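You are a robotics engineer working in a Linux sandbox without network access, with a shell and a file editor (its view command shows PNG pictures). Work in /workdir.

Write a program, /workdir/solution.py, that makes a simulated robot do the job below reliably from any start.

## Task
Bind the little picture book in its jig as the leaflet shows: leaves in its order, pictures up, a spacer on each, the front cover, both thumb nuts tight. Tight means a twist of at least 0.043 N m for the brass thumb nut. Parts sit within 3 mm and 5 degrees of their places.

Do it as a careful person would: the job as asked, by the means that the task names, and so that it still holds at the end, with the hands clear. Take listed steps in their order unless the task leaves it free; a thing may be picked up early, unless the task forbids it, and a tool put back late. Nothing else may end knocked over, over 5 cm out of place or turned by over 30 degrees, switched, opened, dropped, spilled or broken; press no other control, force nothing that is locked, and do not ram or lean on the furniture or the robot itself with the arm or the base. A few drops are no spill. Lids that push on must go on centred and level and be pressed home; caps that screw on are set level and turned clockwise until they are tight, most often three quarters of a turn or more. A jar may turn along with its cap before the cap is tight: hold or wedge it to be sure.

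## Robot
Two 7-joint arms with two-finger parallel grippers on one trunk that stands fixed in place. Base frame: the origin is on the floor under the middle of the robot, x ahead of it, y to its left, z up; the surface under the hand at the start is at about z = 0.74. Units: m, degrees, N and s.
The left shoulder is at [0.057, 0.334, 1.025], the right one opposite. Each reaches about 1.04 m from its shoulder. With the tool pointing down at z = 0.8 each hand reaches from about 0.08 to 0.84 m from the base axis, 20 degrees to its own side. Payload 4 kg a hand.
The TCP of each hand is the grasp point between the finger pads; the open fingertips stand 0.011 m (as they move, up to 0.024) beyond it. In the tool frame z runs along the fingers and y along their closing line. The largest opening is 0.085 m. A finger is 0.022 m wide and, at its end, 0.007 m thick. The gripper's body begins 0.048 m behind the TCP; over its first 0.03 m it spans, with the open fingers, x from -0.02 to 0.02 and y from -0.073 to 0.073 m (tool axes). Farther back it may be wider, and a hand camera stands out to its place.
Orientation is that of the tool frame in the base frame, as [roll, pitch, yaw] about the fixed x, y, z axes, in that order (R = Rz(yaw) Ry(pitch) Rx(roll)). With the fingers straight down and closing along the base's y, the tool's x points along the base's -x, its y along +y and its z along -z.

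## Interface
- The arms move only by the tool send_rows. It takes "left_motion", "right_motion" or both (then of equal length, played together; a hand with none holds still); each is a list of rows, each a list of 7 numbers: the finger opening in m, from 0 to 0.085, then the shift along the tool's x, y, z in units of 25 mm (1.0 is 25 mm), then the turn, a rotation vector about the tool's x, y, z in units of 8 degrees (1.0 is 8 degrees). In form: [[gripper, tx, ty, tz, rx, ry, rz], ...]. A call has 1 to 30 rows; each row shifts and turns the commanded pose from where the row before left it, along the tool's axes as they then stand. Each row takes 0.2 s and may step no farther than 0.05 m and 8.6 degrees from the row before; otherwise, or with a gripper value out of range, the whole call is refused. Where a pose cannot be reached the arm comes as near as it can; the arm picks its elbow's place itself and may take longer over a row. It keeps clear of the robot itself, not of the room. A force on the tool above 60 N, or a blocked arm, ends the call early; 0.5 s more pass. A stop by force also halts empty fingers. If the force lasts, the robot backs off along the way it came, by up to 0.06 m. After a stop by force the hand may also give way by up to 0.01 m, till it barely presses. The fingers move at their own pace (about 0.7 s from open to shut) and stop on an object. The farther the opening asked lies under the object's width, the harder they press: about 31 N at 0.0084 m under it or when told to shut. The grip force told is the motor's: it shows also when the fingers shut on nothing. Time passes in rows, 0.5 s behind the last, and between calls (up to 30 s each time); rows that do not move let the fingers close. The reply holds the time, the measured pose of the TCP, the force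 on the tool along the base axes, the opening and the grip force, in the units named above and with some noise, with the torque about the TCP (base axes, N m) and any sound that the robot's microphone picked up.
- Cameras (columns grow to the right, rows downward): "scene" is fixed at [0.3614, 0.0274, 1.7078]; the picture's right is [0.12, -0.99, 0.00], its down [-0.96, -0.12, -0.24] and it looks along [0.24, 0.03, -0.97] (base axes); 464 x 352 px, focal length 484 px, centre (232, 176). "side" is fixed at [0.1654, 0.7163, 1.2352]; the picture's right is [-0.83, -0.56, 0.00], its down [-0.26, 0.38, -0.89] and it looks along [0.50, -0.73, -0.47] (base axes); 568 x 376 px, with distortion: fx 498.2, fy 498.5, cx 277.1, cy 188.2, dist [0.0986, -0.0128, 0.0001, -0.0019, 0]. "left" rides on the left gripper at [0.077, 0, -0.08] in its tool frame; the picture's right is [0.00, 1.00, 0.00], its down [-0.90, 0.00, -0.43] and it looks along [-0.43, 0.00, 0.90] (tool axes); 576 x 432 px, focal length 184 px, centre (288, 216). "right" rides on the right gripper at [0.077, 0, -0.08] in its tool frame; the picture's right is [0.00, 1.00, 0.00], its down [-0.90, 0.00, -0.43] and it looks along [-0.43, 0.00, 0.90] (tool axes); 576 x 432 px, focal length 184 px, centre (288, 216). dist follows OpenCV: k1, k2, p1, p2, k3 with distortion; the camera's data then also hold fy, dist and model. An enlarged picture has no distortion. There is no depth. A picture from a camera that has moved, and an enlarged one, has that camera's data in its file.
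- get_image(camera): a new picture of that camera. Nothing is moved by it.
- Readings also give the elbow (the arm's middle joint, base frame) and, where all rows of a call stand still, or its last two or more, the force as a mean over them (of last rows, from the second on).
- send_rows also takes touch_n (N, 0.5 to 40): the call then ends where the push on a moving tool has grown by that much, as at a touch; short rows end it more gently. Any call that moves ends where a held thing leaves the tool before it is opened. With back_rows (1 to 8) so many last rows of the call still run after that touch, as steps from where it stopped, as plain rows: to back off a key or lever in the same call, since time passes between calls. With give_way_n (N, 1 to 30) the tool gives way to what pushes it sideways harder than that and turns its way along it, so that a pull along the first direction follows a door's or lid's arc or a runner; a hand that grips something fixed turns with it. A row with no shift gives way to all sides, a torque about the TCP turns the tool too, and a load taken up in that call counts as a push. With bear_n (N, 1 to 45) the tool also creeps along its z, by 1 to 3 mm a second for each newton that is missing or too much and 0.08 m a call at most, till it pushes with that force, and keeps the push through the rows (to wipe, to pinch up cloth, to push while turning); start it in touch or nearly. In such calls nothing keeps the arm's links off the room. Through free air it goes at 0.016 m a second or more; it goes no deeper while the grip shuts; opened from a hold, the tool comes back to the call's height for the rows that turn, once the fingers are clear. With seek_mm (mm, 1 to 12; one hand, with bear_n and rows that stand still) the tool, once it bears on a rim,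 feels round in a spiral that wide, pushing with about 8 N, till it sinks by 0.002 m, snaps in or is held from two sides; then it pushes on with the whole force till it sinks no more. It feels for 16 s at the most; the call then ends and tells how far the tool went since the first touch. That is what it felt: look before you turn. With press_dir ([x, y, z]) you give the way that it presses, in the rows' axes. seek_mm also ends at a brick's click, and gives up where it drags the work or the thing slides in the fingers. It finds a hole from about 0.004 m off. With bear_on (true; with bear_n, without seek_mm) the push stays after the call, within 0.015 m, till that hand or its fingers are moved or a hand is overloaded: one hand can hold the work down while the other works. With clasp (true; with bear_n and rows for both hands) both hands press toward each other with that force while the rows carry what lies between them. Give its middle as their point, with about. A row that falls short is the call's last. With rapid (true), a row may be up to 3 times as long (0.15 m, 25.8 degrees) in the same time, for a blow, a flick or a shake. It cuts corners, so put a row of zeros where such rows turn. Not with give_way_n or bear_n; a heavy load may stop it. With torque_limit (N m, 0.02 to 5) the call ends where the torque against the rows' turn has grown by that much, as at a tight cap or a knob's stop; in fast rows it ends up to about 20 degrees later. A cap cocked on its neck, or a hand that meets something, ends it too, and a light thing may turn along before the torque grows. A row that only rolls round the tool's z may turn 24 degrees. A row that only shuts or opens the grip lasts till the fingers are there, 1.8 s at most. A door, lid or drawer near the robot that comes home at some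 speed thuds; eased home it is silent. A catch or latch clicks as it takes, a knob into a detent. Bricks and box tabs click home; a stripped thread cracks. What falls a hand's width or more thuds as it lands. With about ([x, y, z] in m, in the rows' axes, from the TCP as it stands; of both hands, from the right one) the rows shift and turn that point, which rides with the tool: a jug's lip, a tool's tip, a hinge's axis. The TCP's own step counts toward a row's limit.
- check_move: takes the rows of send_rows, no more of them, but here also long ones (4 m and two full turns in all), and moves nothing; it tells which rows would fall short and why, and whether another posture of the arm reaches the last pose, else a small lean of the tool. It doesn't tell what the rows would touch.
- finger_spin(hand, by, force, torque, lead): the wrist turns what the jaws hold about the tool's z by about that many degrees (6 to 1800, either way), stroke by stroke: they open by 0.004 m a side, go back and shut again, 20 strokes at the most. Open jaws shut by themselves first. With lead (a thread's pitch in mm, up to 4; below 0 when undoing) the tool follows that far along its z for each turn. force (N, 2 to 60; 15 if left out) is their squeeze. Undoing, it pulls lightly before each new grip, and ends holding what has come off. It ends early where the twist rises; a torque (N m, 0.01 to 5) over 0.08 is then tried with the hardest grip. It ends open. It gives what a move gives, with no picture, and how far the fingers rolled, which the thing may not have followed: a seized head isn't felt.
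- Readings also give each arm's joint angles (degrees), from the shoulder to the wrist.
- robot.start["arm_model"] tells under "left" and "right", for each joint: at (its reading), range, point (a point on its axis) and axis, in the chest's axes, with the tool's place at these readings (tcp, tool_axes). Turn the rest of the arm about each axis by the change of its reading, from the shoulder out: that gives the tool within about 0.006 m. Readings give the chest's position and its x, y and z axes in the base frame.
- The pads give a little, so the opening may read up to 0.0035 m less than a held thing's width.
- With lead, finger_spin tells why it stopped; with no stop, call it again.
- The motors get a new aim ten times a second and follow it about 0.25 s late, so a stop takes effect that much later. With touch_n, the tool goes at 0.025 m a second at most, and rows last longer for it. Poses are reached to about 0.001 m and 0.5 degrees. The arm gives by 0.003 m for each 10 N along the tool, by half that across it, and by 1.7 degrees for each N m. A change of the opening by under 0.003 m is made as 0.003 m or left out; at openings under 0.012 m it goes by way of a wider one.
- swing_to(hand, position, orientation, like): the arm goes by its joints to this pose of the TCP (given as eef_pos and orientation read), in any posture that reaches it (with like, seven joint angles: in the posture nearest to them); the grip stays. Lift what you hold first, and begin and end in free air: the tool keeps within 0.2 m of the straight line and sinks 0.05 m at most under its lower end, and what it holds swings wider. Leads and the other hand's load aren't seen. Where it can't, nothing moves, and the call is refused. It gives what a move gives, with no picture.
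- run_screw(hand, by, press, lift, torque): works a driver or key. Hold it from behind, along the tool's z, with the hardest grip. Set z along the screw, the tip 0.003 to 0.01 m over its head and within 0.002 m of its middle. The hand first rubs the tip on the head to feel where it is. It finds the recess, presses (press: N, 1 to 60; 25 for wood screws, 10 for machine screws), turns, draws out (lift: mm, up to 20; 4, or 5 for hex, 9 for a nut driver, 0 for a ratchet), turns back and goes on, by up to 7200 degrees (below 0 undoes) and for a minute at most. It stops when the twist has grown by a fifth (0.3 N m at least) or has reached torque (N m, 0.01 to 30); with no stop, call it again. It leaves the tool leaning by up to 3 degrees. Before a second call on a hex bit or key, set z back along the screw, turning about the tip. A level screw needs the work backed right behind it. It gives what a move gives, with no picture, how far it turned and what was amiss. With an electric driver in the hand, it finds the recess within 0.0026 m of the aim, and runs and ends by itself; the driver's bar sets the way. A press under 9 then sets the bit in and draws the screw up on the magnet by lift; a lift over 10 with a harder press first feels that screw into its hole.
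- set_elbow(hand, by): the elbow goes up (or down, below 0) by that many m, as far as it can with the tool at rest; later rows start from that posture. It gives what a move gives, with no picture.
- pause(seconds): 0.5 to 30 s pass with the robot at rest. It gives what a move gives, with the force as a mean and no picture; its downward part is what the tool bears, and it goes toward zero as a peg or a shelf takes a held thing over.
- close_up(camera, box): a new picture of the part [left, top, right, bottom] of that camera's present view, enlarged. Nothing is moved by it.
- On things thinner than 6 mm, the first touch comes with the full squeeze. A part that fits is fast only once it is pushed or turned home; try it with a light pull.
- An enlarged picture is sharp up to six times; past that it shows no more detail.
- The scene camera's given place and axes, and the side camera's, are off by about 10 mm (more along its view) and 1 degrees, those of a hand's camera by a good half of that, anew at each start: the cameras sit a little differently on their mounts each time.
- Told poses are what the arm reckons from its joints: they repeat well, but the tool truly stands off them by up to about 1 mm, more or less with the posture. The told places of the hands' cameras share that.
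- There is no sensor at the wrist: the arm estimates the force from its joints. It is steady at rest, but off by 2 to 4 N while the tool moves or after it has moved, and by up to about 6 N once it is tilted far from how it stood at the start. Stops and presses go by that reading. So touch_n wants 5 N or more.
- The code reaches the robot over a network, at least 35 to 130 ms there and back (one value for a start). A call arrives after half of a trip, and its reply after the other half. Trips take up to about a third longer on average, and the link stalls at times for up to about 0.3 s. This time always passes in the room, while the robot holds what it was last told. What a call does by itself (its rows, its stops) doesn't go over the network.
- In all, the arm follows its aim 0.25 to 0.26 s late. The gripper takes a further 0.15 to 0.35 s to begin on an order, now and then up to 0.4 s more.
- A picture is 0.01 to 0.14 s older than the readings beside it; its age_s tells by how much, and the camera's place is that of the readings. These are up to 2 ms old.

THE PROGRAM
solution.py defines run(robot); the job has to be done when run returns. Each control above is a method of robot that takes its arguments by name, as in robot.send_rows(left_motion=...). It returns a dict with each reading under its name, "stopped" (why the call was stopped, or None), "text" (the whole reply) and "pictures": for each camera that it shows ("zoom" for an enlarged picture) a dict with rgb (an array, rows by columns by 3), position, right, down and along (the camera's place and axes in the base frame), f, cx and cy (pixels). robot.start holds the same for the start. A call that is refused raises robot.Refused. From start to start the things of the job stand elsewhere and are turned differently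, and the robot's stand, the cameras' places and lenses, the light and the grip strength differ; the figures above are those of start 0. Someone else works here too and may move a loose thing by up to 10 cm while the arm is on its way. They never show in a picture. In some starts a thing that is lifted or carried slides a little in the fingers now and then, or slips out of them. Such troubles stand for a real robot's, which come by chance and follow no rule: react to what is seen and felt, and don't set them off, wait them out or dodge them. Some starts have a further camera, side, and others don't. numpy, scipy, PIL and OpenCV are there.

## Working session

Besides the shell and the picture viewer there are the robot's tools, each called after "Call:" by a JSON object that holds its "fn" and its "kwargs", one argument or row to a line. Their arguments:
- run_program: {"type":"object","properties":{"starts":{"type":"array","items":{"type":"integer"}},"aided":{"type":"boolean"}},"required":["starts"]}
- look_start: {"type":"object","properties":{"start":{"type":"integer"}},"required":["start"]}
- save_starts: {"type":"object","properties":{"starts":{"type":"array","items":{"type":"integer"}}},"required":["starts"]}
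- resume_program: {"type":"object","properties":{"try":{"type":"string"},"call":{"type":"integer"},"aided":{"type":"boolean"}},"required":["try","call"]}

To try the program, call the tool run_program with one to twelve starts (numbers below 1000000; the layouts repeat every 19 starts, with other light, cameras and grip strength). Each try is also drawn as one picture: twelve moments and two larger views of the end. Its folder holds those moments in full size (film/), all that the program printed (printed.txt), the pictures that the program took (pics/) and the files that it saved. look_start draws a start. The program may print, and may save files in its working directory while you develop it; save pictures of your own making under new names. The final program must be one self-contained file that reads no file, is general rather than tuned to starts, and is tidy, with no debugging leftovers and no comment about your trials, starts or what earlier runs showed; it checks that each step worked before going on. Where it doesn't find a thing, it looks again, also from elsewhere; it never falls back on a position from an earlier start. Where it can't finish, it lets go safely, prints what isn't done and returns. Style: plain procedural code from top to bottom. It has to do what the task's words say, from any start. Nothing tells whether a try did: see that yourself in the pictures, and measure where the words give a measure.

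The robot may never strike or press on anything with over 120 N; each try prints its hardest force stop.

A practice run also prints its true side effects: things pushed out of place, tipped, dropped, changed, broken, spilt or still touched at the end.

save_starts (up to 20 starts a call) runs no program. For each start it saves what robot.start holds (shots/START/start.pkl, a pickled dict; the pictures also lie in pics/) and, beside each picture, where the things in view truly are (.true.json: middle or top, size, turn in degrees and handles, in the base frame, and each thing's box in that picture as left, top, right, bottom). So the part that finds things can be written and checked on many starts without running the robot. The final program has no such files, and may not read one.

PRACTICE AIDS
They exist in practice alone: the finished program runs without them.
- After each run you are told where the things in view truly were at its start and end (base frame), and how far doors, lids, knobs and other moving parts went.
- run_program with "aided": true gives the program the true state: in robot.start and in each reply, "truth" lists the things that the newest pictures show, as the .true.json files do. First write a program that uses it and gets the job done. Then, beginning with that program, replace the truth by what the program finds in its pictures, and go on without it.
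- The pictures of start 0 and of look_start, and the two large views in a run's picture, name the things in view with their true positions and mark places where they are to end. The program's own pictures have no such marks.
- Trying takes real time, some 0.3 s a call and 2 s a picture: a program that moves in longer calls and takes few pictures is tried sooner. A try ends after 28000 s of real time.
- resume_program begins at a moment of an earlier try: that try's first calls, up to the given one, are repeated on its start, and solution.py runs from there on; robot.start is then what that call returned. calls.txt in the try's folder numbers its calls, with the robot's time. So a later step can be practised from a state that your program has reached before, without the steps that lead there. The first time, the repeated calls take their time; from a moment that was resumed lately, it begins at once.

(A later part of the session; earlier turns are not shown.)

```bash
cd /workdir; cp solution.py solution_dbg_040.py; sed -n '/STEP spacer 2/,$p' runs/040_start115/log.txt | grep -v " spot \|STATE\|wide" | head -110 | cut -c1-185
```

```text
1432.8 #1431 STEP spacer 2.0
1432.8 #1431 PLAN spacer left (-0.0 -0.0 17.3|180.0 0.0 180.0)
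1435.4 #1432   mv l 8 (447.2 194.8 826.1|180.0 -0.7 -82.5) err [ 0.22 -0.11  0.3 ] F [1.3, -1.7, 1.3] w 0.0632 0.0  
1436.2 #1433   mv l 1 (446.1 195.3 813.9|180.0 -0.7 -82.5) err [-0.88  0.39 -0.29] F [1.8, -0.9, 0.4] w 0.0632 0.1  
1436.2 #1434 fit361 pick_flat spacer q 1.00 n 126 (448.1 194.8 754.3|0.1 0.8 96.9) d (-0.1 -1.1 2.4|-0.0 0.1 -0.5)
1436.2 #1434 TAKE pick_flat spacer left (448.1 194.8 754.3|0.1 0.8 96.9) grip (-0.0 -0.0 17.3|180.0 0.0 180.0) w 56.0
1437.1 #1435   mv l 1 (448.3 194.7 793.6|179.9 -0.7 -82.9) err [ 0.2  -0.33 -0.04] F [0.7, 1.0, 0.5] w 0.0632 0.1  
1438.2 #1436   mv l 3 (447.5 195.0 785.9|180.0 -0.7 -82.9) err [-0.6  -0.03  0.26] F [2.8, -1.2, 1.0] w 0.0632 0.1  
1439.8 #1437   mv l 5 (448.6 194.8 770.9|-180.0 -0.7 -83.0) err [-0.03 -0.25 -0.5 ] F [0.7, -1.5, 2.1] w 0.0632 0.0 {'touch_n': 6} 
1441.5 #1438   mv l 2 (448.6 195.1 770.9|-180.0 -0.7 -83.0) err [-0.03  0.08 -0.45] F [0.7, -1.4, 2.1] w 0.056 17.1  
1442.6 #1439   mv l 3 (448.9 195.2 791.1|180.0 -0.7 -82.9) err [ 0.28  0.17 -0.2 ] F [0.0, -0.4, -2.7] w 0.056 17.1  
1442.6 #1440 fit362 in_hand spacer q 1.00 n 101 (448.7 194.9 774.8|-0.6 1.1 97.2) d (-0.3 0.0 0.1|-0.8 0.3 0.3)
1443.8 #1441   mv l 2 (448.3 195.2 825.9|-180.0 -0.7 -83.0) err [-0.35  0.15  0.1 ] F [3.6, -1.2, -0.1] w 0.056 17.1  
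1445.8 #1442   mv l 7 (615.3 136.1 826.1|179.3 0.5 -90.2) err [ 0.52 -0.54  0.19] F [-0.4, -1.0, -0.2] w 0.056 18.1  
1446.6 #1443   mv l 1 (615.3 136.5 814.2|179.4 0.5 -90.2) err [ 0.52 -0.14 -0.01] F [1.4, -3.0, 0.9] w 0.056 17.2  
1446.6 #1444 fit363 in_hand spacer q 0.99 n 100 (615.2 136.8 798.0|-0.2 -0.0 89.9) d (-0.0 0.0 0.0|-0.1 0.1 -0.1) jig: (0.4 -0.7 38.5|-0.2 -0.0 -0.1)
1446.6 #1445 fit364 measure_jig jig q 1.00 n 178 (614.1 136.2 761.1|0.0 0.2 90.0) d (-0.2 0.4 1.6|0.0 0.2 0.1)
1447.5 #1446   mv l 1 (614.7 136.5 815.8|179.4 0.5 -90.2) err [ 0.3   0.1  -0.02] F [1.7, -1.0, 1.6] w 0.056 17.4  
1448.7 #1447   mv l 3 (614.4 136.1 809.3|179.4 0.5 -90.2) err [-0.   -0.3  -0.02] F [2.4, -3.0, 0.3] w 0.056 17.3  
1451.1 #1448   mv l 9 (613.8 136.4 783.8|179.3 0.5 -90.2) err [-0.61 -0.27 -0.54] F [2.3, -0.8, 2.1] w 0.056 16.6 {'touch_n': 6} 
1451.1 #1449 fit365 in_hand spacer q 1.00 n 52 (613.5 136.4 767.6|-0.1 0.1 89.8) d (0.0 -0.0 -0.0|0.0 0.1 -0.1) jig: (0.3 0.6 6.5|-0.1 0.1 -0.3)
1451.1 #1449 RELEASE spacer (613.6 136.2 767.4|-0.1 0.1 89.8) slant 0
1452.7 #1450   mv l 2 (613.8 136.5 784.0|179.0 0.1 -90.2) err [-0.55 -0.15 -0.28] F [3.2, -2.2, 0.5] w 0.0664 0.1  
1454.5 #1451   mv l 5 (614.8 136.8 830.4|179.0 0.1 -90.2) err [ 0.51  0.17 -0.54] F [1.8, 0.4, 0.4] w 0.0664 0.0  
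1454.5 #1452 fit366 measure_jig jig q 1.00 n 238 (614.2 136.2 761.8|0.0 -0.0 90.0) d (0.0 -0.1 0.7|0.0 -0.0 -0.1)
1454.5 #1453 fit367 in_stack spacer q 0.99 n 73 (613.3 137.1 761.0|1.2 1.2 89.6) d (0.9 0.9 -2.8|1.2 1.2 -0.3) jig: (0.9 0.9 -0.8|1.2 1.2 -0.3)
1454.5 #1453 STEP pink 4.5
1454.5 #1453 PLAN pink left (-24.0 -0.0 17.3|180.0 0.0 180.0)
1457.9 #1454   mv l 13 (573.4 -133.8 825.5|-179.7 -0.1 7.6) err [-0.36 -0.51 -0.24] F [2.3, 0.0, 0.3] w 0.0636 0.1  
1459.4 #1455   mv l 1 (572.6 -133.8 814.3|-179.8 -0.1 7.4) err [-1.16 -0.51 -0.69] F [1.7, -0.9, -0.2] w 0.0636 0.1  
1459.4 #1456 fit368 pick_flat pink q 0.99 n 334 (549.3 -135.5 754.3|0.0 0.0 -172.8) d (0.6 -1.0 1.8|0.1 -0.3 -0.4)
1459.4 #1456 TAKE pick_flat pink left (549.3 -135.5 754.3|0.0 0.0 -172.8) grip (-24.0 -0.0 17.3|180.0 0.0 180.0) w 56.0
1460.3 #1457   mv l 1 (572.9 -132.9 793.9|-179.9 -0.2 7.4) err [-0.22 -0.44  0.25] F [1.4, 0.0, 0.1] w 0.0636 0.1  
1462.2 #1458   mv l 3 (573.2 -132.7 785.6|-179.8 -0.1 7.4) err [ 0.08 -0.24 -0.05] F [2.0, -1.0, 1.5] w 0.0636 0.1  
1463.8 #1459   mv l 5 (572.8 -132.6 771.5|-179.8 -0.1 7.4) err [-0.25 -0.35 -0.2 ] F [1.3, -1.5, 3.4] w 0.0636 0.0 {'touch_n': 6} 
1465.8 #1460   mv l 2 (572.8 -132.8 771.5|-179.8 -0.1 7.4) err [-0.22 -0.51 -0.18] F [1.2, -1.5, 3.4] w 0.056 17.2  
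1467.0 #1461   mv l 3 (572.3 -132.5 791.6|-179.8 0.0 7.4) err [-0.7  -0.16 -0.06] F [0.2, -0.5, -2.4] w 0.056 17.5  
1467.0 #1462 fit369 in_hand pink q 1.00 n 300 (549.0 -135.5 774.6|0.4 -0.0 -172.6) d (-0.7 0.2 0.0|0.4 0.1 0.3)
1468.1 #1463   mv l 2 (573.2 -132.2 825.8|-179.8 0.0 7.4) err [0.27 0.15 0.14] F [2.3, -2.0, -0.5] w 0.056 17.5  
1472.0 #1464   mv l 13 (614.7 112.8 823.5|-179.5 -0.1 -90.3) err [ 0.59 -0.37 -2.3 ] F [1.5, 0.6, 0.4] w 0.056 17.2  
1472.8 #1465   mv l 1 (613.6 112.7 815.8|-179.5 -0.1 -90.2) err [-0.51 -0.47 -1.43] F [1.8, -1.5, 0.5] w 0.056 17.0  
1472.8 #1466 fit370 in_hand pink q 1.00 n 301 (613.9 135.6 798.7|0.1 0.0 89.8) d (-0.0 0.0 0.0|0.0 -0.0 0.0) jig: (-0.6 0.3 36.9|0.1 0.0 -0.1)
1472.8 #1467 fit371 measure_jig jig q 1.00 n 107 (613.9 135.6 761.8|0.0 -0.0 90.0) d (-0.5 0.3 -0.0|0.0 -0.0 0.1)
1473.8 #1468   mv l 1 (613.5 112.5 815.7|-179.5 -0.1 -90.2) err [-0.35 -0.14 -1.52] F [1.9, -1.5, 0.7] w 0.056 17.1  
1475.7 #1469   mv l 3 (614.2 112.5 810.2|-179.5 -0.1 -90.3) err [ 0.35 -0.14 -0.52] F [1.9, -0.8, -0.4] w 0.056 17.3  
1477.8 #1470   mv l 8 (612.8 112.4 787.7|-179.5 -0.1 -90.3) err [-0.74 -0.37 -0.67] F [0.4, -0.9, 1.9] w 0.056 17.3 {'touch_n': 6} 
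1477.8 #1471 fit372 in_hand pink q 0.98 n 251 (613.4 135.9 770.8|0.1 -0.0 89.8) d (0.0 0.0 0.1|-0.1 -0.1 0.0) jig: (0.2 0.5 8.9|0.1 -0.0 -0.2)
1477.8 #1471 RELEASE pink (612.9 135.4 770.6|0.0 0.0 89.9) slant 0
1479.3 #1472   mv l 2 (613.8 111.6 788.0|-179.5 -0.1 -90.3) err [ 0.33 -1.14 -0.3 ] F [1.2, -1.8, 2.2] w 0.0664 0.1  
1481.2 #1473   mv l 5 (613.3 112.5 830.7|-179.5 -0.1 -90.2) err [-0.2  -0.12 -0.09] F [-0.1, -0.6, -3.0] w 0.0664 0.0  
1481.2 #1474 fit373 measure_jig jig q 1.00 n 238 (613.9 135.9 762.1|0.0 -0.1 89.9) d (0.3 -0.0 0.2|0.0 -0.1 -0.1)
1481.2 #1475 fit374 in_stack pink q 1.00 n 295 (613.9 135.3 763.4|1.5 -0.2 89.9) d (-0.7 0.1 -3.1|1.5 -0.2 -0.0) jig: (-0.7 0.1 1.4|1.5 -0.2 -0.0)
1483.8 #1476   mv l 9 (558.8 112.5 877.6|179.8 -0.2 -23.7) err [-0.17 -0.56 -0.61] F [1.3, -0.1, 0.3] w 0.0852 0.0  
1484.5 #1477   mv l 1 (559.0 112.5 877.4|179.8 -0.1 -23.8) err [ 0.05 -0.51 -0.75] F [1.8, -0.8, 0.5] w 0.0852 0.2  
1484.5 #1478 fit375 measure_jig jig q 1.00 n 238 (614.1 136.6 762.1|0.0 0.0 89.9) d (0.6 -0.2 0.1|0.0 0.0 0.0)
1485.4 #1479   mv l 1 (559.1 114.1 874.0|179.8 -0.1 -23.8) err [-0.04  0.46 -0.4 ] F [2.8, -0.9, 0.0] w 0.0852 0.0  
1486.2 #1480   mv l 1 (559.2 114.0 874.4|179.8 -0.1 -23.8) err [0.06 0.32 0.04] F [2.9, -1.0, 0.0] w 0.0852 0.1  
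1486.2 #1481 fit376 in_stack pink q 1.00 n 301 (614.1 135.8 762.9|1.2 0.2 89.9) d (-0.8 0.1 -3.7|1.2 0.2 -0.0) jig: (-0.8 0.1 0.8|1.2 0.2 -0.0)
1487.1 #1482   mv l 1 (559.3 112.6 900.2|179.8 -0.2 -23.8) err [ 0.31 -0.21  0.2 ] F [0.0, -1.0, -1.2] w 0.0852 0.0  
1487.8 #1483   mv l 1 (559.2 112.3 899.8|179.8 -0.1 -23.8) err [ 0.18 -0.49 -0.22] F [-0.1, -1.0, -1.2] w 0.0852 0.0  
1489.7 #1487   mv l 1 (558.6 113.1 874.6|180.0 0.2 -23.9) err [-0.48  0.34 -0.71] F [1.3, 0.7, 0.0] w 0.0852 0.0  
1490.5 #1488   mv l 1 (558.6 113.1 875.1|180.0 0.2 -23.8) err [-0.43  0.31 -0.14] F [1.4, 0.7, 0.1] w 0.0852 0.0  
1490.5 #1489 fit380 examine pink q 1.00 n 298 (614.0 135.5 762.9|1.2 0.2 89.9) d (-0.1 0.1 -0.1|0.7 0.2 -0.0) jig: (-1.1 0.2 0.7|1.2 0.2 -0.0)
1491.8 #1490   mv l 3 (583.6 167.1 875.1|179.9 0.2 -23.8) err [ 0.35 -0.58 -0.21] F [1.2, -1.8, 0.7] w 0.0852 0.1  
1492.5 #1491   mv l 1 (583.7 167.5 875.1|180.0 0.2 -23.8) err [ 0.42 -0.12 -0.19] F [0.3, -2.2, -0.3] w 0.0852 0.1  
1492.5 #1492 fit381 examine pink q 1.00 n 602 (614.0 135.4 762.9|1.3 0.0 89.9) d (-0.1 -0.0 0.1|0.1 -0.2 0.0) jig: (-1.2 0.2 0.8|1.3 0.0 -0.0)
1494.2 #1493   mv l 5 (534.9 58.5 874.7|-179.8 0.2 -23.8) err [-0.02  0.66 -0.61] F [2.2, -0.1, -0.5] w 0.0852 0.1  
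1495.0 #1494   mv l 1 (534.8 58.4 875.0|180.0 0.2 -23.8) err [-0.11  0.49 -0.25] F [2.7, 0.6, -0.4] w 0.0852 0.0  
1495.0 #1495 fit382 examine pink q 1.00 n 903 (614.0 135.5 763.1|1.3 0.0 89.9) d (0.1 -0.0 0.1|0.0 0.0 -0.0) jig: (-1.1 0.1 0.9|1.3 0.0 -0.0)
1495.0 #1495 EXAMINED pink ('(614.0 135.5 763.1|1.3 0.0 89.9)', 'axis', array([0.02, 0.  , 1.  ]))
1495.0 #1495 COAX pink (614.0 135.5 763.1|1.3 0.0 89.9)
1497.2 #1496   mv l 4 (613.9 88.2 825.3|179.7 -0.1 -45.4) err [-0.08 -0.28 -0.34] F [1.2, -0.2, -0.1] w 0.0 23.4  
1498.0 #1497   mv l 1 (614.3 88.4 804.8|179.8 -0.2 -45.2) err [ 0.32 -0.08  0.27] F [2.4, -1.6, 0.0] w 0.0 23.3  
1500.6 #1498   mv l 13 (614.6 88.3 790.8|179.8 -0.2 -45.2) err [ 0.62 -0.18 11.27] F [0.8, -0.4, 0.7] w 0.0 18.7 {'touch_n': 6} stopped in row 10 (left hand): the force on the tool chan
1503.2 #1499   mv l 10 (626.6 93.3 790.6|179.6 -0.4 -45.3) err [-0.99 -2.5  -0.2 ] F [-3.5, -2.5, 4.0] w 0.0 18.9 {'bear_n': 5} 
1504.4 #1500   mv l 3 (626.9 96.1 842.1|180.0 -0.1 -44.9) err [-0.59  0.55 -3.64] F [2.7, -2.2, -1.1] w 0.0 23.2  
1505.2 #1501   mv l 1 (627.5 95.3 845.4|180.0 0.0 -45.5) err [ 0.01 -0.25 -0.34] F [1.1, -2.9, -2.3] w 0.0 23.5  
1506.7 #1502   mv l 4 (559.3 112.4 899.4|-179.8 -0.1 -24.0) err [ 0.23 -0.25 -0.6 ] F [1.6, -2.0, -1.6] w 0.0848 0.2  
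1507.4 #1503   mv l 1 (559.4 112.5 899.6|-179.8 -0.1 -24.0) err [ 0.31 -0.13 -0.34] F [2.5, -1.4, -1.8] w 0.0848 0.0  
1509.6 #1507   mv l 2 (571.6 115.9 874.9|-179.8 0.0 -23.1) err [ 0.71 -0.89  0.32] F [0.0, -0.3, -1.0] w 0.0848 0.0  
1510.4 #1508   mv l 1 (571.5 116.1 874.6|-179.8 0.0 -23.0) err [ 0.54 -0.6  -0.01] F [-0.1, -0.3, -0.9] w 0.0848 0.1  
1510.4 #1509 fit386 examine pink q 0.97 n 329 (626.6 140.5 762.5|0.1 0.2 89.8) d (0.0 -0.2 0.3|-0.1 0.0 0.0) jig: (3.9 -12.4 0.3|0.1 0.2 -0.1)
1511.7 #1510   mv l 3 (594.4 171.3 875.0|180.0 0.0 -23.1) err [ 0.18 -0.76  0.42] F [0.7, -2.6, 1.7] w 0.0848 0.0  
1512.5 #1511   mv l 1 (594.0 171.9 874.8|-179.8 0.0 -23.0) err [-0.24 -0.09  0.18] F [1.5, -3.7, 0.1] w 0.0848 0.0  
1512.5 #1512 fit387 examine pink q 0.97 n 660 (626.5 140.5 762.5|0.3 -0.1 89.8) d (0.1 0.1 -0.0|0.2 -0.3 -0.0) jig: (4.0 -12.3 0.3|0.3 -0.1 -0.2)
1514.2 #1513   mv l 5 (548.3 61.9 874.7|-179.6 0.0 -23.0) err [0.74 0.39 0.12] F [0.7, 0.5, 0.8] w 0.0848 0.2  
1515.0 #1514   mv l 1 (547.8 61.2 874.8|-179.8 0.0 -23.0) err [ 0.17 -0.35  0.21] F [0.8, 0.8, -0.3] w 0.0848 0.1  
1515.0 #1515 fit388 examine pink q 0.93 n 946 (626.5 140.5 762.5|0.3 -0.1 89.8) d (-0.0 -0.0 0.0|0.0 0.0 0.0) jig: (4.0 -12.4 0.3|0.3 -0.1 -0.2)
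1515.0 #1515 EXAMINED pink ('(626.5 140.5 762.5|0.3 -0.1 89.8)', 'axis', array([ 0., -0.,  1.]))
1515.0 #1515 PRINT Setback: there is no room for the fingers beside the pink leaf
1516.9 #1516   mv l 3 (547.4 61.1 934.0|-179.9 0.0 -23.1) err [-0.25 -0.41  0.35] F [0.5, -0.7, -1.6] w 0.0848 0.1  
1521.2 #1517   mv l 15 (359.9 398.7 1009.4|180.0 0.1 -49.8) err [-0.1 -1.3 -0.6] F [3.1, -0.9, 0.1] w 0.0848 0.0  
1528.3 #1520   mv l 14 (559.9 113.9 931.8|-179.7 0.3 -23.5) err [ 0.76  0.26 -1.84] F [2.2, -4.1, -0.5] w 0.0848 0.1  
1529.6 #1521   mv l 3 (559.5 114.6 877.2|-179.9 0.0 -23.6) err [ 0.36  0.96 -1.1 ] F [1.3, -1.7, -0.6] w 0.0848 0.1  
1530.4 #1522   mv l 1 (559.6 114.6 877.4|-179.9 0.0 -23.6) err [ 0.42  0.87 -0.79] F [1.3, -1.7, -0.7] w 0.0848 0.0  
1530.4 #1523 fit389 measure_jig jig q 1.00 n 238 (614.4 136.7 762.2|0.0 0.0 90.0) d (0.1 -0.3 0.1|0.0 0.0 0.0)
1531.2 #1524   mv l 1 (560.2 115.0 874.0|-179.9 0.0 -23.6) err [ 0.78  1.28 -0.48] F [1.9, -0.6, 1.0] w 0.0848 0.1  
1532.0 #1525   mv l 1 (560.2 114.8 874.2|-179.9 0.0 -23.6) err [ 0.7   0.95 -0.23] F [1.9, -0.7, 1.0] w 0.0848 0.1  
1532.0 #1526 fit390 in_stack pink q 0.21 n 64 (613.0 136.6 772.6|-0.5 -1.5 89.5) d (-0.1 1.4 5.9|-0.5 -1.5 -0.4) jig: (-0.1 1.4 10.4|-0.5 -1.5 -0.4)
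1533.2 #1527   mv l 2 (571.9 117.1 899.9|-179.9 -0.1 -22.7) err [ 0.84  0.25 -0.1 ] F [-0.4, -2.3, -2.4] w 0.0848 0.0  
1534.0 #1528   mv l 1 (571.7 117.2 899.5|-179.9 -0.1 -22.7) err [ 0.55  0.33 -0.49] F [-0.4, -2.4, -2.4] w 0.0848 0.1  
1535.9 #1532   mv l 1 (572.2 117.0 874.3|-179.9 -0.1 -22.7) err [ 1.27  0.13 -0.23] F [1.1, 0.2, 2.0] w 0.0848 0.0  
1536.6 #1533   mv l 1 (571.6 117.4 873.8|-179.9 -0.1 -22.7) err [ 0.54  0.52 -0.71] F [0.7, -1.7, 0.1] w 0.0848 0.0  
1536.6 #1534 fit394 examine pink q 0.96 n 328 (626.5 140.4 762.2|0.3 0.2 89.8) d (-0.2 -0.1 0.0|0.2 0.1 0.0) jig: (3.7 -12.0 -0.0|0.3 0.2 -0.2)
1537.9 #1535   mv l 3 (595.0 172.9 874.1|180.0 0.0 -22.7) err [ 0.74  0.75 -0.43] F [0.9, -3.2, -0.1] w 0.0848 0.1  
1538.7 #1536   mv l 1 (595.1 172.7 874.2|-179.9 -0.1 -22.7) err [ 0.77  0.48 -0.29] F [1.3, -2.9, -0.4] w 0.0848 0.1  
1538.7 #1537 fit395 examine pink q 0.97 n 663 (626.5 140.4 762.2|0.1 0.1 89.8) d (-0.0 -0.0 -0.1|-0.2 -0.1 0.0) jig: (3.7 -12.0 -0.1|0.1 0.1 -0.2)
1541.2 #1538   mv l 5 (547.6 62.4 873.8|-179.9 -0.1 -22.7) err [-0.01  0.82 -0.73] F [1.9, 0.4, -0.6] w 0.0848 0.0  
1541.9 #1539   mv l 1 (547.6 62.4 873.8|-179.9 -0.1 -22.7) err [-0.01  0.73 -0.66] F [1.8, 0.4, -0.7] w 0.0848 0.1  
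1541.9 #1540 fit396 examine pink q 0.97 n 982 (626.5 140.4 762.3|0.1 0.1 89.8) d (0.0 -0.0 0.2|0.0 -0.1 -0.0) jig: (3.7 -12.1 0.1|0.1 0.1 -0.2)
```

```bash
cd /workdir && sed -n '/STEP blue/,/STEP spacer 2/p' runs/040_start115/log.txt | grep -v " spot \|STATE\|wide" | sed -n 10,40p | cut -c1-185;  echo; sed -n '/STEP blue/,/STEP spacer 2/p' runs/040_start115/log.txt | grep "TAKE\|RESEAT\|COAX\|RELEASE\|in_stack\|EXAMINED\|fit_top" | cut -c1-60,110-200 | head -50
```

```text
 138.8 #132   mv l 2 (562.5 231.6 772.6|179.9 0.0 7.9) err [-0.36  0.01  0.06] F [1.9, -2.2, 1.8] w 0.056 17.3  
 140.0 #133   mv l 3 (562.6 231.8 793.3|179.9 -0.1 8.0) err [-0.22  0.21  0.76] F [0.9, 0.8, -0.1] w 0.056 16.9  
 140.0 #134 fit068 in_hand blue q 0.99 n 299 (539.5 228.4 774.9|0.7 -0.0 -171.8) d (-0.8 0.2 -0.1|0.5 0.1 0.5)
 141.2 #135   mv l 2 (562.7 231.9 825.6|179.9 0.0 7.9) err [-0.1   0.29 -0.07] F [1.0, -1.8, -0.7] w 0.056 16.7  
 144.3 #136   mv l 13 (609.9 113.3 825.2|-179.6 -0.1 -90.6) err [ 0.01 -0.63 -0.6 ] F [1.6, 1.7, 0.2] w 0.056 17.3  
 145.1 #137   mv l 1 (609.8 114.2 815.8|-179.5 -0.2 -90.5) err [-0.09  0.27  0.01] F [-0.8, -1.8, 2.0] w 0.056 17.7  
 145.1 #138 fit069 in_hand blue q 1.00 n 302 (610.1 137.2 797.5|0.4 0.1 89.7) d (-0.0 0.0 0.1|0.2 -0.1 0.0) jig: (0.3 -0.2 38.3|0.4 0.1 -0.2)
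 145.1 #139 fit070 measure_jig jig q 0.93 n 100 (609.2 135.6 759.3|-0.0 0.0 90.0) d (-1.3 0.8 0.0|-0.0 0.0 0.0)
 146.1 #140   mv l 1 (608.6 113.3 815.5|-179.2 0.2 -90.5) err [-0.43  0.62 -0.23] F [2.4, -0.7, -1.4] w 0.056 17.2  
 147.3 #141   mv l 3 (609.2 113.1 809.2|-179.2 0.2 -90.5) err [ 0.17  0.42 -0.03] F [2.3, -2.3, 2.5] w 0.056 17.1  
 149.0 #142   mv l 10 (608.7 112.5 800.6|-179.2 0.2 -90.5) err [-0.17  0.19 20.06] F [0.8, -0.1, 2.0] w 0.056 17.4 {'touch_n': 6} stopped in row 6 (left hand): the force on the tool cha
 149.0 #143 fit071 in_hand blue q 0.94 n 246 (608.9 136.1 782.4|-0.1 -0.3 89.8) d (0.1 -0.0 -0.1|-0.2 -0.1 -0.0) jig: (0.5 0.3 23.1|-0.1 -0.3 -0.2)
 149.9 #144   mv l 1 (609.1 112.9 802.0|-179.3 -0.3 -90.2) err [-0.33  0.02 -0.1 ] F [0.4, -3.0, -0.1] w 0.056 16.8  
 152.6 #145   mv l 11 (609.6 113.2 780.9|-179.3 -0.1 -90.1) err [0.17 0.32 0.36] F [2.9, 0.0, 3.3] w 0.056 17.1 {'touch_n': 6} 
 152.6 #145 RELEASE blue (609.6 136.2 762.6|-0.1 0.0 90.2) slant 0
 154.0 #146   mv l 2 (609.7 113.1 779.8|-179.3 -0.1 -90.1) err [ 0.25  0.19 -0.77] F [1.7, -2.9, 0.6] w 0.0664 0.1  
 155.8 #147   mv l 6 (610.1 112.9 830.9|-179.3 -0.2 -90.1) err [ 0.62 -0.03  0.06] F [2.5, -0.5, -1.0] w 0.0664 0.1  
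 155.8 #148 fit072 measure_jig jig q 0.50 n 120 (609.1 135.9 759.5|-0.0 0.0 89.9) d (0.3 0.1 0.2|-0.0 0.0 -0.0)
 158.2 #149   mv l 9 (554.1 112.7 875.2|180.0 -0.4 -23.7) err [-0.19 -0.28 -0.22] F [3.1, -0.9, -2.0] w 0.0852 0.1  
 159.0 #150   mv l 1 (554.4 112.8 875.0|179.9 -0.3 -23.9) err [ 0.13 -0.16 -0.4 ] F [3.4, -0.7, -2.1] w 0.0852 0.0  
 159.0 #151 fit073 measure_jig jig q 0.50 n 119 (610.3 136.0 759.6|0.0 0.0 90.0) d (0.4 -1.2 0.4|0.0 0.0 -0.0)
 159.9 #152   mv l 1 (554.3 113.8 899.8|179.9 -0.4 -23.9) err [ 0.01  0.82 -0.2 ] F [1.0, -1.0, -0.6] w 0.0852 0.1  
 160.6 #153   mv l 1 (554.4 113.8 899.5|179.9 -0.3 -23.9) err [ 0.11  0.73 -0.48] F [1.2, -1.2, -0.4] w 0.0852 0.2  
 162.1 #156   mv l 1 (555.1 114.5 875.1|179.9 -0.1 -23.9) err [-0.03  0.6  -0.32] F [2.1, -2.9, 2.0] w 0.0852 0.1  
 162.9 #157   mv l 1 (555.0 114.3 874.8|179.9 -0.1 -23.9) err [-0.12  0.34 -0.59] F [2.0, -2.5, 1.6] w 0.0852 0.0  
 162.9 #158 fit075 measure_jig jig q 0.50 n 119 (610.4 136.1 759.6|0.0 0.0 89.9) d (-0.6 -0.3 0.3|0.0 0.0 0.0)
 163.8 #159   mv l 1 (555.2 114.3 870.5|179.9 -0.1 -23.9) err [ 0.07  0.4  -1.02] F [-0.8, 1.1, 3.0] w 0.0852 0.1  
 164.6 #160   mv l 1 (555.3 114.3 870.9|179.9 -0.1 -23.9) err [ 0.17  0.36 -0.52] F [-0.6, 1.2, 3.0] w 0.0852 0.2  
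 164.6 #161 fit076 in_stack blue q 0.98 n 278 (609.9 136.8 761.8|0.3 0.4 90.2) d (0.2 0.1 2.5|0.3 0.4 0.2) jig: (0.2 0.1 2.5|0.3 0.4 0.2)
 165.7 #162   mv l 2 (554.7 113.0 899.9|179.9 -0.2 -23.9) err [ 0.41  0.02 -0.1 ] F [3.0, -1.7, 0.0] w 0.0852 0.1  
 166.4 #163   mv l 1 (554.7 113.0 899.5|179.9 -0.1 -23.9) err [ 0.37  0.01 -0.49] F [3.0, -1.8, 0.2] w 0.0852 0.1  

 133.2 #128 TAKE pick_flat blue left (538.9 228.7 754.4|0.1 0) w 56.0
 152.6 #145 RELEASE blue (609.6 136.2 762.6|-0.1 0.0 90.2) s
 164.6 #161 fit076 in_stack blue q 0.98 n 278 (609.9 136.8 7g: (0.2 0.1 2.5|0.3 0.4 0.2)
 173.7 #175 EXAMINED blue ('(610.0 137.0 762.4|0.2 0.0 90.1)
 178.0 #177 TAKE fetch_home blue left (610.0 137.0 762.4|0.2 w 56.0
 191.6 #187 RELEASE blue (538.0 229.0 754.4|0.4 0.2 -172.0) 
 202.6 #202 fit087 fit_top back q 1.00 n 100 (610.2 137.0 75jig: (0.2 -0.1 -1.4|0.5 -0.1 0.2)
 202.6 #202 RESEAT (0.2 -0.1 -1.4|0.5 -0.1 0.2)
 227.5 #226 fit091 fit_top back q 1.00 n 100 (610.9 136.5 75) jig: (-0.4 -0.7 -1.5|0.4 -0.2 -0.0)
 227.5 #226 RESEAT (-0.4 -0.7 -1.5|0.4 -0.2 -0.0)
 252.7 #250 fit095 fit_top back q 1.00 n 100 (610.3 137.0 75ig: (0.4 0.8 0.3|2.5 -0.0 0.4)
 252.7 #250 RESEAT (0.4 0.8 0.3|2.5 -0.0 0.4)
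 277.9 #274 fit099 fit_top back q 1.00 n 100 (611.9 136.1 75) jig: (-0.4 -0.5 -1.6|0.4 -0.1 -0.1)
 277.9 #274 RESEAT (-0.4 -0.5 -1.6|0.4 -0.1 -0.1)
 303.5 #298 fit103 fit_top back q 1.00 n 100 (611.6 136.2 75) jig: (-0.5 -0.3 -1.5|0.5 -0.1 -0.1)
 303.5 #298 RESEAT (-0.5 -0.3 -1.5|0.5 -0.1 -0.1)
 328.7 #322 fit107 fit_top back q 1.00 n 100 (612.2 136.0 75 jig: (-0.8 -0.7 -1.5|0.5 -0.1 0.0)
 331.4 #325 TAKE pick_flat blue left (537.3 229.5 754.5|0.2 ) w 56.0
 347.9 #340 RELEASE blue (610.7 136.0 762.6|-0.5 0.2 90.1) s
 360.1 #356 fit117 in_stack blue q 1.00 n 292 (610.9 136.6 7ig: (-0.1 0.7 2.7|0.4 0.4 0.3)
 369.3 #370 EXAMINED blue ('(610.8 136.6 762.3|0.1 -0.1 90.2
 373.7 #372 TAKE fetch_home blue left (610.8 136.6 762.3|0.1 w 56.0
 387.7 #383 RELEASE blue (537.3 228.6 754.4|0.4 0.2 -171.9) 
 398.7 #398 fit128 fit_top back q 0.97 n 97 (611.1 136.6 757ig: (-0.0 0.4 -1.5|0.4 -0.1 0.0)
 398.7 #398 RESEAT (-0.0 0.4 -1.5|0.4 -0.1 0.0)
 423.8 #422 fit132 fit_top back q 0.99 n 99 (612.0 136.5 757 jig: (-0.2 -0.5 -1.4|0.6 -0.1 -0.1)
 423.8 #422 RESEAT (-0.2 -0.5 -1.4|0.6 -0.1 -0.1)
 448.4 #446 fit136 fit_top back q 1.00 n 100 (612.1 136.4 75 jig: (-0.3 -0.4 -1.5|0.5 -0.1 0.0)
 448.4 #446 RESEAT (-0.3 -0.4 -1.5|0.5 -0.1 0.0)
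 474.1 #471 fit140 fit_top back q 1.00 n 100 (611.9 135.7 75jig: (-0.7 0.1 -1.6|0.6 -0.1 0.0)
 474.1 #471 RESEAT (-0.7 0.1 -1.6|0.6 -0.1 0.0)
 499.5 #495 fit144 fit_top back q 1.00 n 100 (612.7 136.5 75jig: (0.0 -0.7 -1.4|0.6 -0.2 0.0)
 499.5 #495 RESEAT (0.0 -0.7 -1.4|0.6 -0.2 0.0)
 524.8 #519 fit148 fit_top back q 1.00 n 100 (612.8 136.3 75 jig: (-0.2 -0.3 -1.6|0.4 -0.2 0.0)
 527.5 #522 TAKE pick_flat blue left (537.2 228.9 754.6|0.2 ) w 56.0
 543.9 #537 RELEASE blue (612.0 135.7 762.9|0.1 0.1 89.8) sl
 557.2 #553 fit158 in_stack blue q 1.00 n 292 (612.3 136.3 7jig: (-0.1 0.2 2.4|0.1 0.3 -0.1)
 566.5 #567 EXAMINED blue ('(612.1 136.6 761.9|0.1 0.2 89.9)
 570.8 #569 TAKE fetch_home blue left (612.1 136.6 761.9|0.1w 56.0
 584.6 #579 RELEASE blue (538.2 229.2 754.4|0.3 0.4 -171.9) 
 596.4 #594 fit169 fit_top back q 1.00 n 100 (612.4 136.3 75jig: (-0.2 0.2 -1.6|0.5 -0.1 0.2)
 596.4 #594 RESEAT (-0.2 0.2 -1.6|0.5 -0.1 0.2)
 622.7 #618 fit173 fit_top back q 1.00 n 100 (613.0 136.5 75 jig: (0.1 -0.2 -1.5|0.5 -0.2 -0.4)
 622.7 #618 RESEAT (0.1 -0.2 -1.5|0.5 -0.2 -0.4)
 648.1 #642 fit177 fit_top back q 1.00 n 100 (613.5 136.3 75ig: (-0.1 -0.8 -1.2|0.5 1.7 0.1)
 648.1 #642 RESEAT (-0.1 -0.8 -1.2|0.5 1.7 0.1)
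 673.7 #666 fit181 fit_top back q 1.00 n 100 (613.2 136.4 75) jig: (-0.2 -0.6 -1.6|0.6 -0.2 -0.0)
 673.7 #666 RESEAT (-0.2 -0.6 -1.6|0.6 -0.2 -0.0)
 698.8 #690 fit185 fit_top back q 1.00 n 100 (612.7 135.9 75jig: (-0.4 0.2 -1.6|0.5 -0.1 0.0)
 698.8 #690 RESEAT (-0.4 0.2 -1.6|0.5 -0.1 0.0)
```

View /workdir/runs/040_start115/film.png

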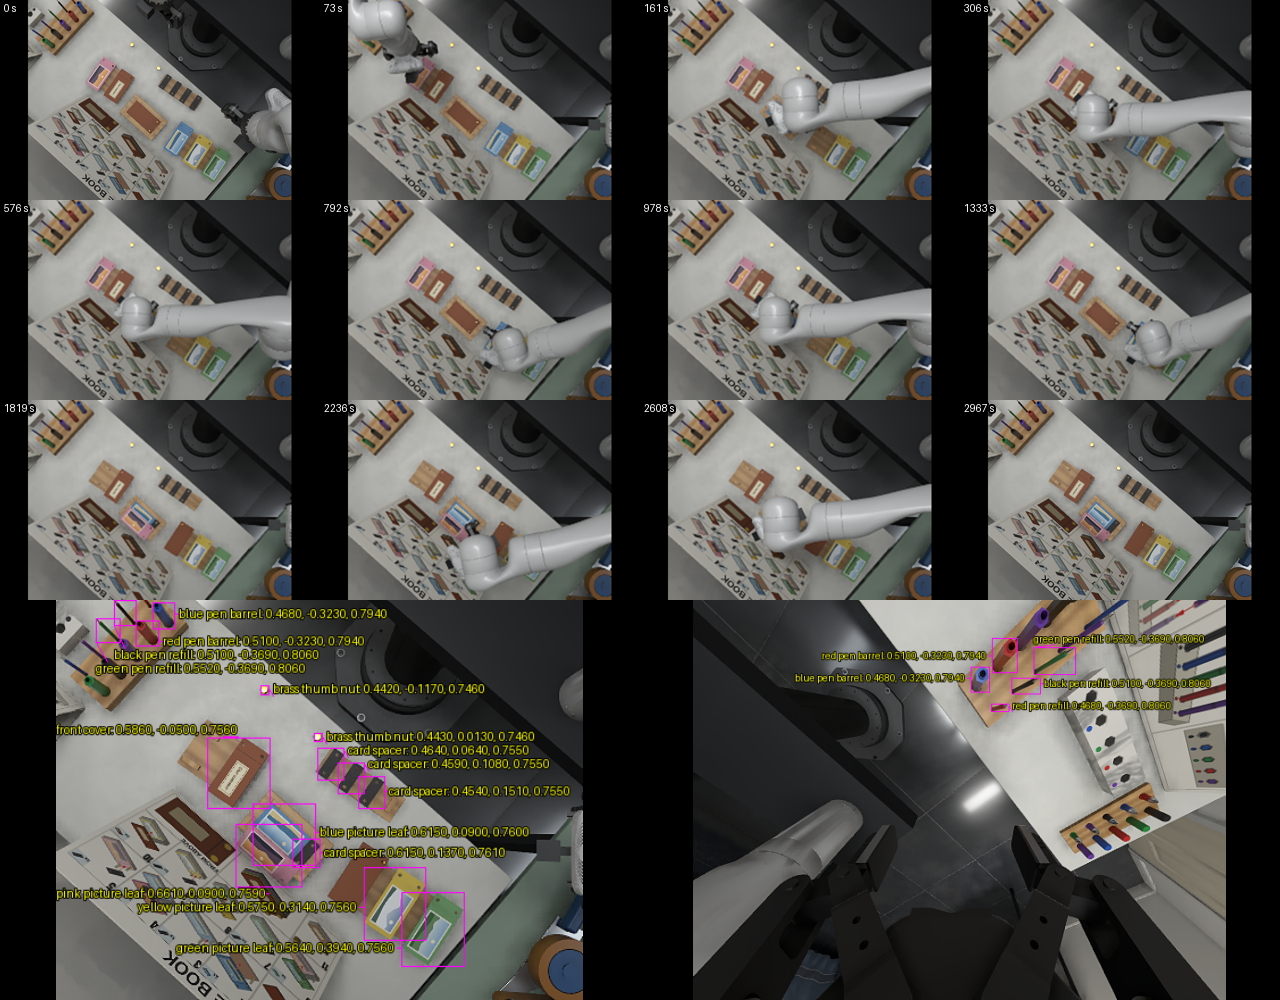

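```bash
cd /workdir && grep "jig q" runs/040_start115/log.txt | head -5 | cut -c1-150; sed -n '/STEP -20/,/#800 /p' runs/040_start129/log.txt | grep -v " spot \|STATE\|wide\|  mv " | cut -c1-175 | head -90
```

```text
  17.2 #7 fit001 spot jig q 1.00 n 238 (612.3 131.3 746.1|0.2 -0.0 89.7) d (6.3 -6.3 -15.9|0.2 -0.0 -0.3)
 102.9 #81 fit031 spot jig q 1.00 n 237 (610.0 137.6 759.2|-0.1 -0.1 90.2) d (2.1 -2.5 -2.8|-0.1 -0.1 0.2)
 126.6 #117 fit064 measure_jig jig q 0.50 n 119 (610.4 136.1 759.7|0.0 0.0 89.9) d (-1.4 -0.4 0.4|0.0 0.0 -0.3)
 128.3 #121 fit065 spot jig q 1.00 n 238 (610.0 136.9 762.4|0.2 0.0 89.9) d (-0.1 0.5 0.4|0.2 0.0 -0.1)
 130.6 #124 fit066 measure_jig jig q 0.50 n 119 (610.3 135.8 759.5|0.0 0.0 89.9) d (-1.1 -0.3 0.3|0.0 0.0 0.0)
 436.0 #354 STEP -20.0
 440.0 #357 fit122 measure_jig jig q 1.00 n 238 (760.3 -12.5 761.6|-0.0 0.0 90.0) d (0.1 -0.3 0.3|-0.0 0.0 0.0)
 441.9 #360 fit123 fit_top cover q 1.00 n 231 (760.4 -12.5 779.3|-0.3 0.2 90.4) d (0.0 -0.1 -0.3|-0.3 0.2 0.4) jig: (0.0 -0.1 17.7|-0.3 0.2 0.4)
 441.9 #360 PLAN nut ('right', 20, 27, [0, 45, -45, 90, -90, 135])
 445.4 #363 fit124 pick_nut nut q 0.93 n 67 (638.0 -241.0 740.0|0.0 -0.0 -0.0) d (-0.6 0.8 0.0|0.0 -0.0 -0.0)
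 445.4 #363 TAKE pick_nut nut right (638.0 -241.0 740.0|0.0 -0.0 -0.0) grip (-5.8 0.0 29.3|180.0 -27.0 0.0) w 13.6
 451.8 #369 fit125 in_hand nut q 0.71 n 18 (637.7 -240.9 760.3|0.1 0.0 -0.0) d (0.1 0.2 0.0|-0.0 -0.0 -0.0)
 455.8 #372 fit126 in_hand nut q 0.75 n 19 (776.1 -22.7 803.6|0.1 0.1 68.0) d (0.2 -0.3 0.0|-0.0 -0.0 -0.0) jig: (-10.1 -15.7 42.0|0.1 0.1 -22.1)
 455.8 #373 fit127 measure_jig jig q 1.00 n 88 (760.3 -12.2 761.8|0.0 -0.0 90.0) d (0.4 -0.0 0.2|0.0 -0.0 -0.1)
 455.8 #374 TIP [-0.4 -0.1  0. ] z 790.90
 460.9 #377 NUTZ (776.5 -10.2 791.3|-0.1 0.1 67.9)
 462.5 #380 fit128 in_hand nut q 0.99 n 25 (774.8 -23.3 804.4|0.0 0.1 67.9) d (0.0 0.2 0.0|0.0 -0.0 -0.0) jig: (-11.1 -14.5 42.6|0.0 0.1 -22.1)
 462.5 #381 fit129 measure_jig jig q 1.00 n 90 (760.2 -12.2 761.8|0.0 -0.0 90.0) d (-0.0 0.2 0.0|0.0 -0.0 0.0)
 462.5 #382 TIP [0.4 0.4 0. ] z 791.32
 468.0 #386 NUTZ (780.9 -11.8 789.1|-0.1 -0.0 68.0)
 474.3 #389 PLAN nut ('right', 20, 27, [20])
 480.6 #394 fit130 nut_on_post nut q 0.78 n 112 (780.2 -11.9 789.5|0.0 -0.0 -0.0) d (0.0 0.3 2.4|0.0 -0.0 -0.0) jig: (0.3 -20.0 27.7|0.0 -0.0 -90.0)
 480.6 #394 NUT gap 5.70
 490.8 #399 fit131 nut_on_post nut q 0.76 n 109 (780.2 -11.6 790.1|0.0 -0.0 0.0) d (-0.0 0.3 0.5|0.0 -0.0 0.0) jig: (0.6 -20.0 28.2|0.0 -0.0 -90.0)
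 490.8 #399 NUT gap 6.23
 565.7 #433 fit132 nut_on_post nut q 0.78 n 112 (779.7 -12.4 790.5|0.0 -0.0 -0.0) d (-0.5 -0.9 0.4|0.0 -0.0 -0.0) jig: (-0.3 -19.5 28.7|0.0 -0.0 -90.0)
 565.7 #433 NUT gap 6.66
 638.5 #467 fit133 nut_on_post nut q 0.82 n 118 (779.6 -12.6 788.6|0.0 -0.0 0.0) d (-0.0 -0.2 -1.9|0.0 -0.0 0.0) jig: (-0.4 -19.5 26.7|0.0 -0.0 -90.0)
 638.5 #467 NUT gap 4.74
 710.8 #501 fit134 nut_on_post nut q 0.77 n 111 (779.9 -12.9 787.5|0.0 -0.0 0.0) d (0.2 -0.2 -1.1|0.0 -0.0 0.0) jig: (-0.7 -19.7 25.7|0.0 -0.0 -90.0)
 710.8 #501 NUT gap 3.65
 784.1 #535 fit135 nut_on_post nut q 0.78 n 112 (780.5 -13.0 787.6|0.0 -0.0 0.0) d (0.7 -0.1 0.2|0.0 -0.0 0.0) jig: (-0.8 -20.4 25.8|0.0 -0.0 -90.0)
 784.1 #535 NUT gap 3.80
 798.1 #544 fit136 nut_on_post nut q 0.69 n 99 (780.5 -12.2 786.9|0.0 -0.0 0.0) d (-0.1 0.8 -0.7|0.0 -0.0 0.0) jig: (-0.0 -20.3 25.1|0.0 -0.0 -90.0)
 798.1 #544 NUT gap 3.10
 812.0 #553 fit137 nut_on_post nut q 0.76 n 109 (780.7 -12.4 786.3|0.0 -0.0 -0.0) d (0.3 -0.2 -0.7|0.0 -0.0 -0.0) jig: (-0.2 -20.5 24.4|0.0 -0.0 -90.0)
 812.0 #553 NUT gap 2.42
 826.7 #562 fit138 nut_on_post nut q 0.76 n 110 (780.6 -12.8 787.2|0.0 -0.0 -0.0) d (-0.1 -0.4 0.9|0.0 -0.0 -0.0) jig: (-0.6 -20.4 25.3|0.0 -0.0 -90.0)
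 826.7 #562 NUT gap 3.33
 902.1 #596 fit139 nut_on_post nut q 0.65 n 94 (783.4 -13.9 786.9|0.0 0.0 -0.0) d (2.8 -1.1 -0.2|0.0 0.0 -0.0) jig: (-1.7 -23.2 25.1|0.0 0.0 -90.0)
 902.1 #596 NUT gap 3.10
 902.1 #596 PRINT Setback: the thumb nut does not get tight
 920.6 #606 fit140 measure_jig jig q 1.00 n 238 (760.4 -12.9 761.5|-0.0 -0.0 90.0) d (-0.7 -0.2 -0.3|-0.0 -0.0 -0.0)
 922.5 #609 fit141 fit_top cover q 0.98 n 238 (764.4 -12.8 782.5|-0.5 -1.5 89.2) d (0.1 -4.0 3.0|-0.5 -1.5 -0.8) jig: (0.1 -4.0 21.0|-0.5 -1.5 -0.8)
 922.5 #609 RESEAT (0.1 -4.0 21.0|-0.5 -1.5 -0.8)
 945.1 #624 fit142 measure_jig jig q 1.00 n 238 (760.2 -13.1 761.6|-0.0 0.0 90.0) d (-0.1 0.2 0.1|-0.0 0.0 0.0)
 947.0 #627 fit143 fit_top cover q 0.98 n 235 (761.2 -14.6 782.5|-0.4 0.3 88.7) d (-1.6 -0.9 3.0|-0.4 0.3 -1.4) jig: (-1.6 -0.9 21.0|-0.4 0.3 -1.4)
 947.0 #627 RESEAT (-1.6 -0.9 21.0|-0.4 0.3 -1.4)
 968.8 #641 fit144 measure_jig jig q 1.00 n 238 (760.3 -13.1 761.6|-0.0 0.0 90.0) d (0.0 -0.1 0.0|-0.0 0.0 -0.0)
 970.7 #644 fit145 fit_top cover q 1.00 n 230 (760.0 -13.2 779.3|-0.3 0.2 90.3) d (-0.1 0.4 -0.3|-0.3 0.2 0.3) jig: (-0.1 0.4 17.7|-0.3 0.2 0.3)
 970.7 #644 PLAN nut ('right', 20, 27, [20])
 977.9 #648 fit146 nut_on_post nut q 0.79 n 114 (780.3 -13.2 786.3|0.0 -0.0 -0.0) d (-0.1 -0.1 -0.6|0.0 -0.0 -0.0) jig: (-0.1 -19.9 24.7|0.0 -0.0 -90.0)
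 977.9 #648 NUT gap 2.66
 988.3 #653 fit147 nut_on_post nut q 0.72 n 104 (780.1 -12.7 786.4|0.0 -0.0 -0.0) d (-0.2 0.4 0.2|0.0 -0.0 -0.0) jig: (0.4 -19.8 24.8|0.0 -0.0 -90.0)
 988.3 #653 NUT gap 2.83
1059.9 #687 fit148 nut_on_post nut q 0.80 n 115 (780.2 -12.7 785.5|0.0 -0.0 0.0) d (0.1 -0.0 -0.9|0.0 -0.0 0.0) jig: (0.3 -19.8 23.9|0.0 -0.0 -90.0)
1059.9 #687 NUT gap 1.94
1132.2 #721 fit149 nut_on_post nut q 0.78 n 112 (780.1 -13.5 786.7|0.0 -0.0 -0.0) d (-0.1 -0.7 1.2|0.0 -0.0 -0.0) jig: (-0.4 -19.7 25.2|0.0 -0.0 -90.0)
1132.2 #721 NUT gap 3.15
1203.3 #755 fit150 nut_on_post nut q 0.79 n 114 (781.5 -13.8 787.4|0.0 -0.0 0.0) d (1.4 -0.3 0.7|0.0 -0.0 0.0) jig: (-0.7 -21.1 25.8|0.0 -0.0 -90.0)
1203.3 #755 NUT gap 3.84
1264.8 #784 fit151 nut_on_post nut q 0.00 n 2 (781.5 -13.8 787.4|0.0 0.0 0.0) d (0.0 0.0 0.0|0.0 0.0 0.0) jig: (-0.7 -21.1 25.8|0.0 0.0 -90.0)
1264.8 #784 NUT gap None
1264.8 #784 PRINT Setback: the thumb nut is not on its post
1283.2 #795 fit152 measure_jig jig q 0.89 n 211 (761.2 -13.6 761.6|-0.0 -0.0 89.2) d (-0.6 -0.9 0.0|-0.0 -0.0 -0.8)
1285.1 #798 fit153 fit_top cover q 0.14 n 32 (761.2 -17.0 783.5|0.8 2.0 88.9) d (-3.4 -0.0 3.9|0.8 2.0 -0.3) jig: (-3.4 -0.0 21.9|0.8 2.0 -0.3)
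1285.1 #799 PLAN nut ('right', 20, 27, [20])
```

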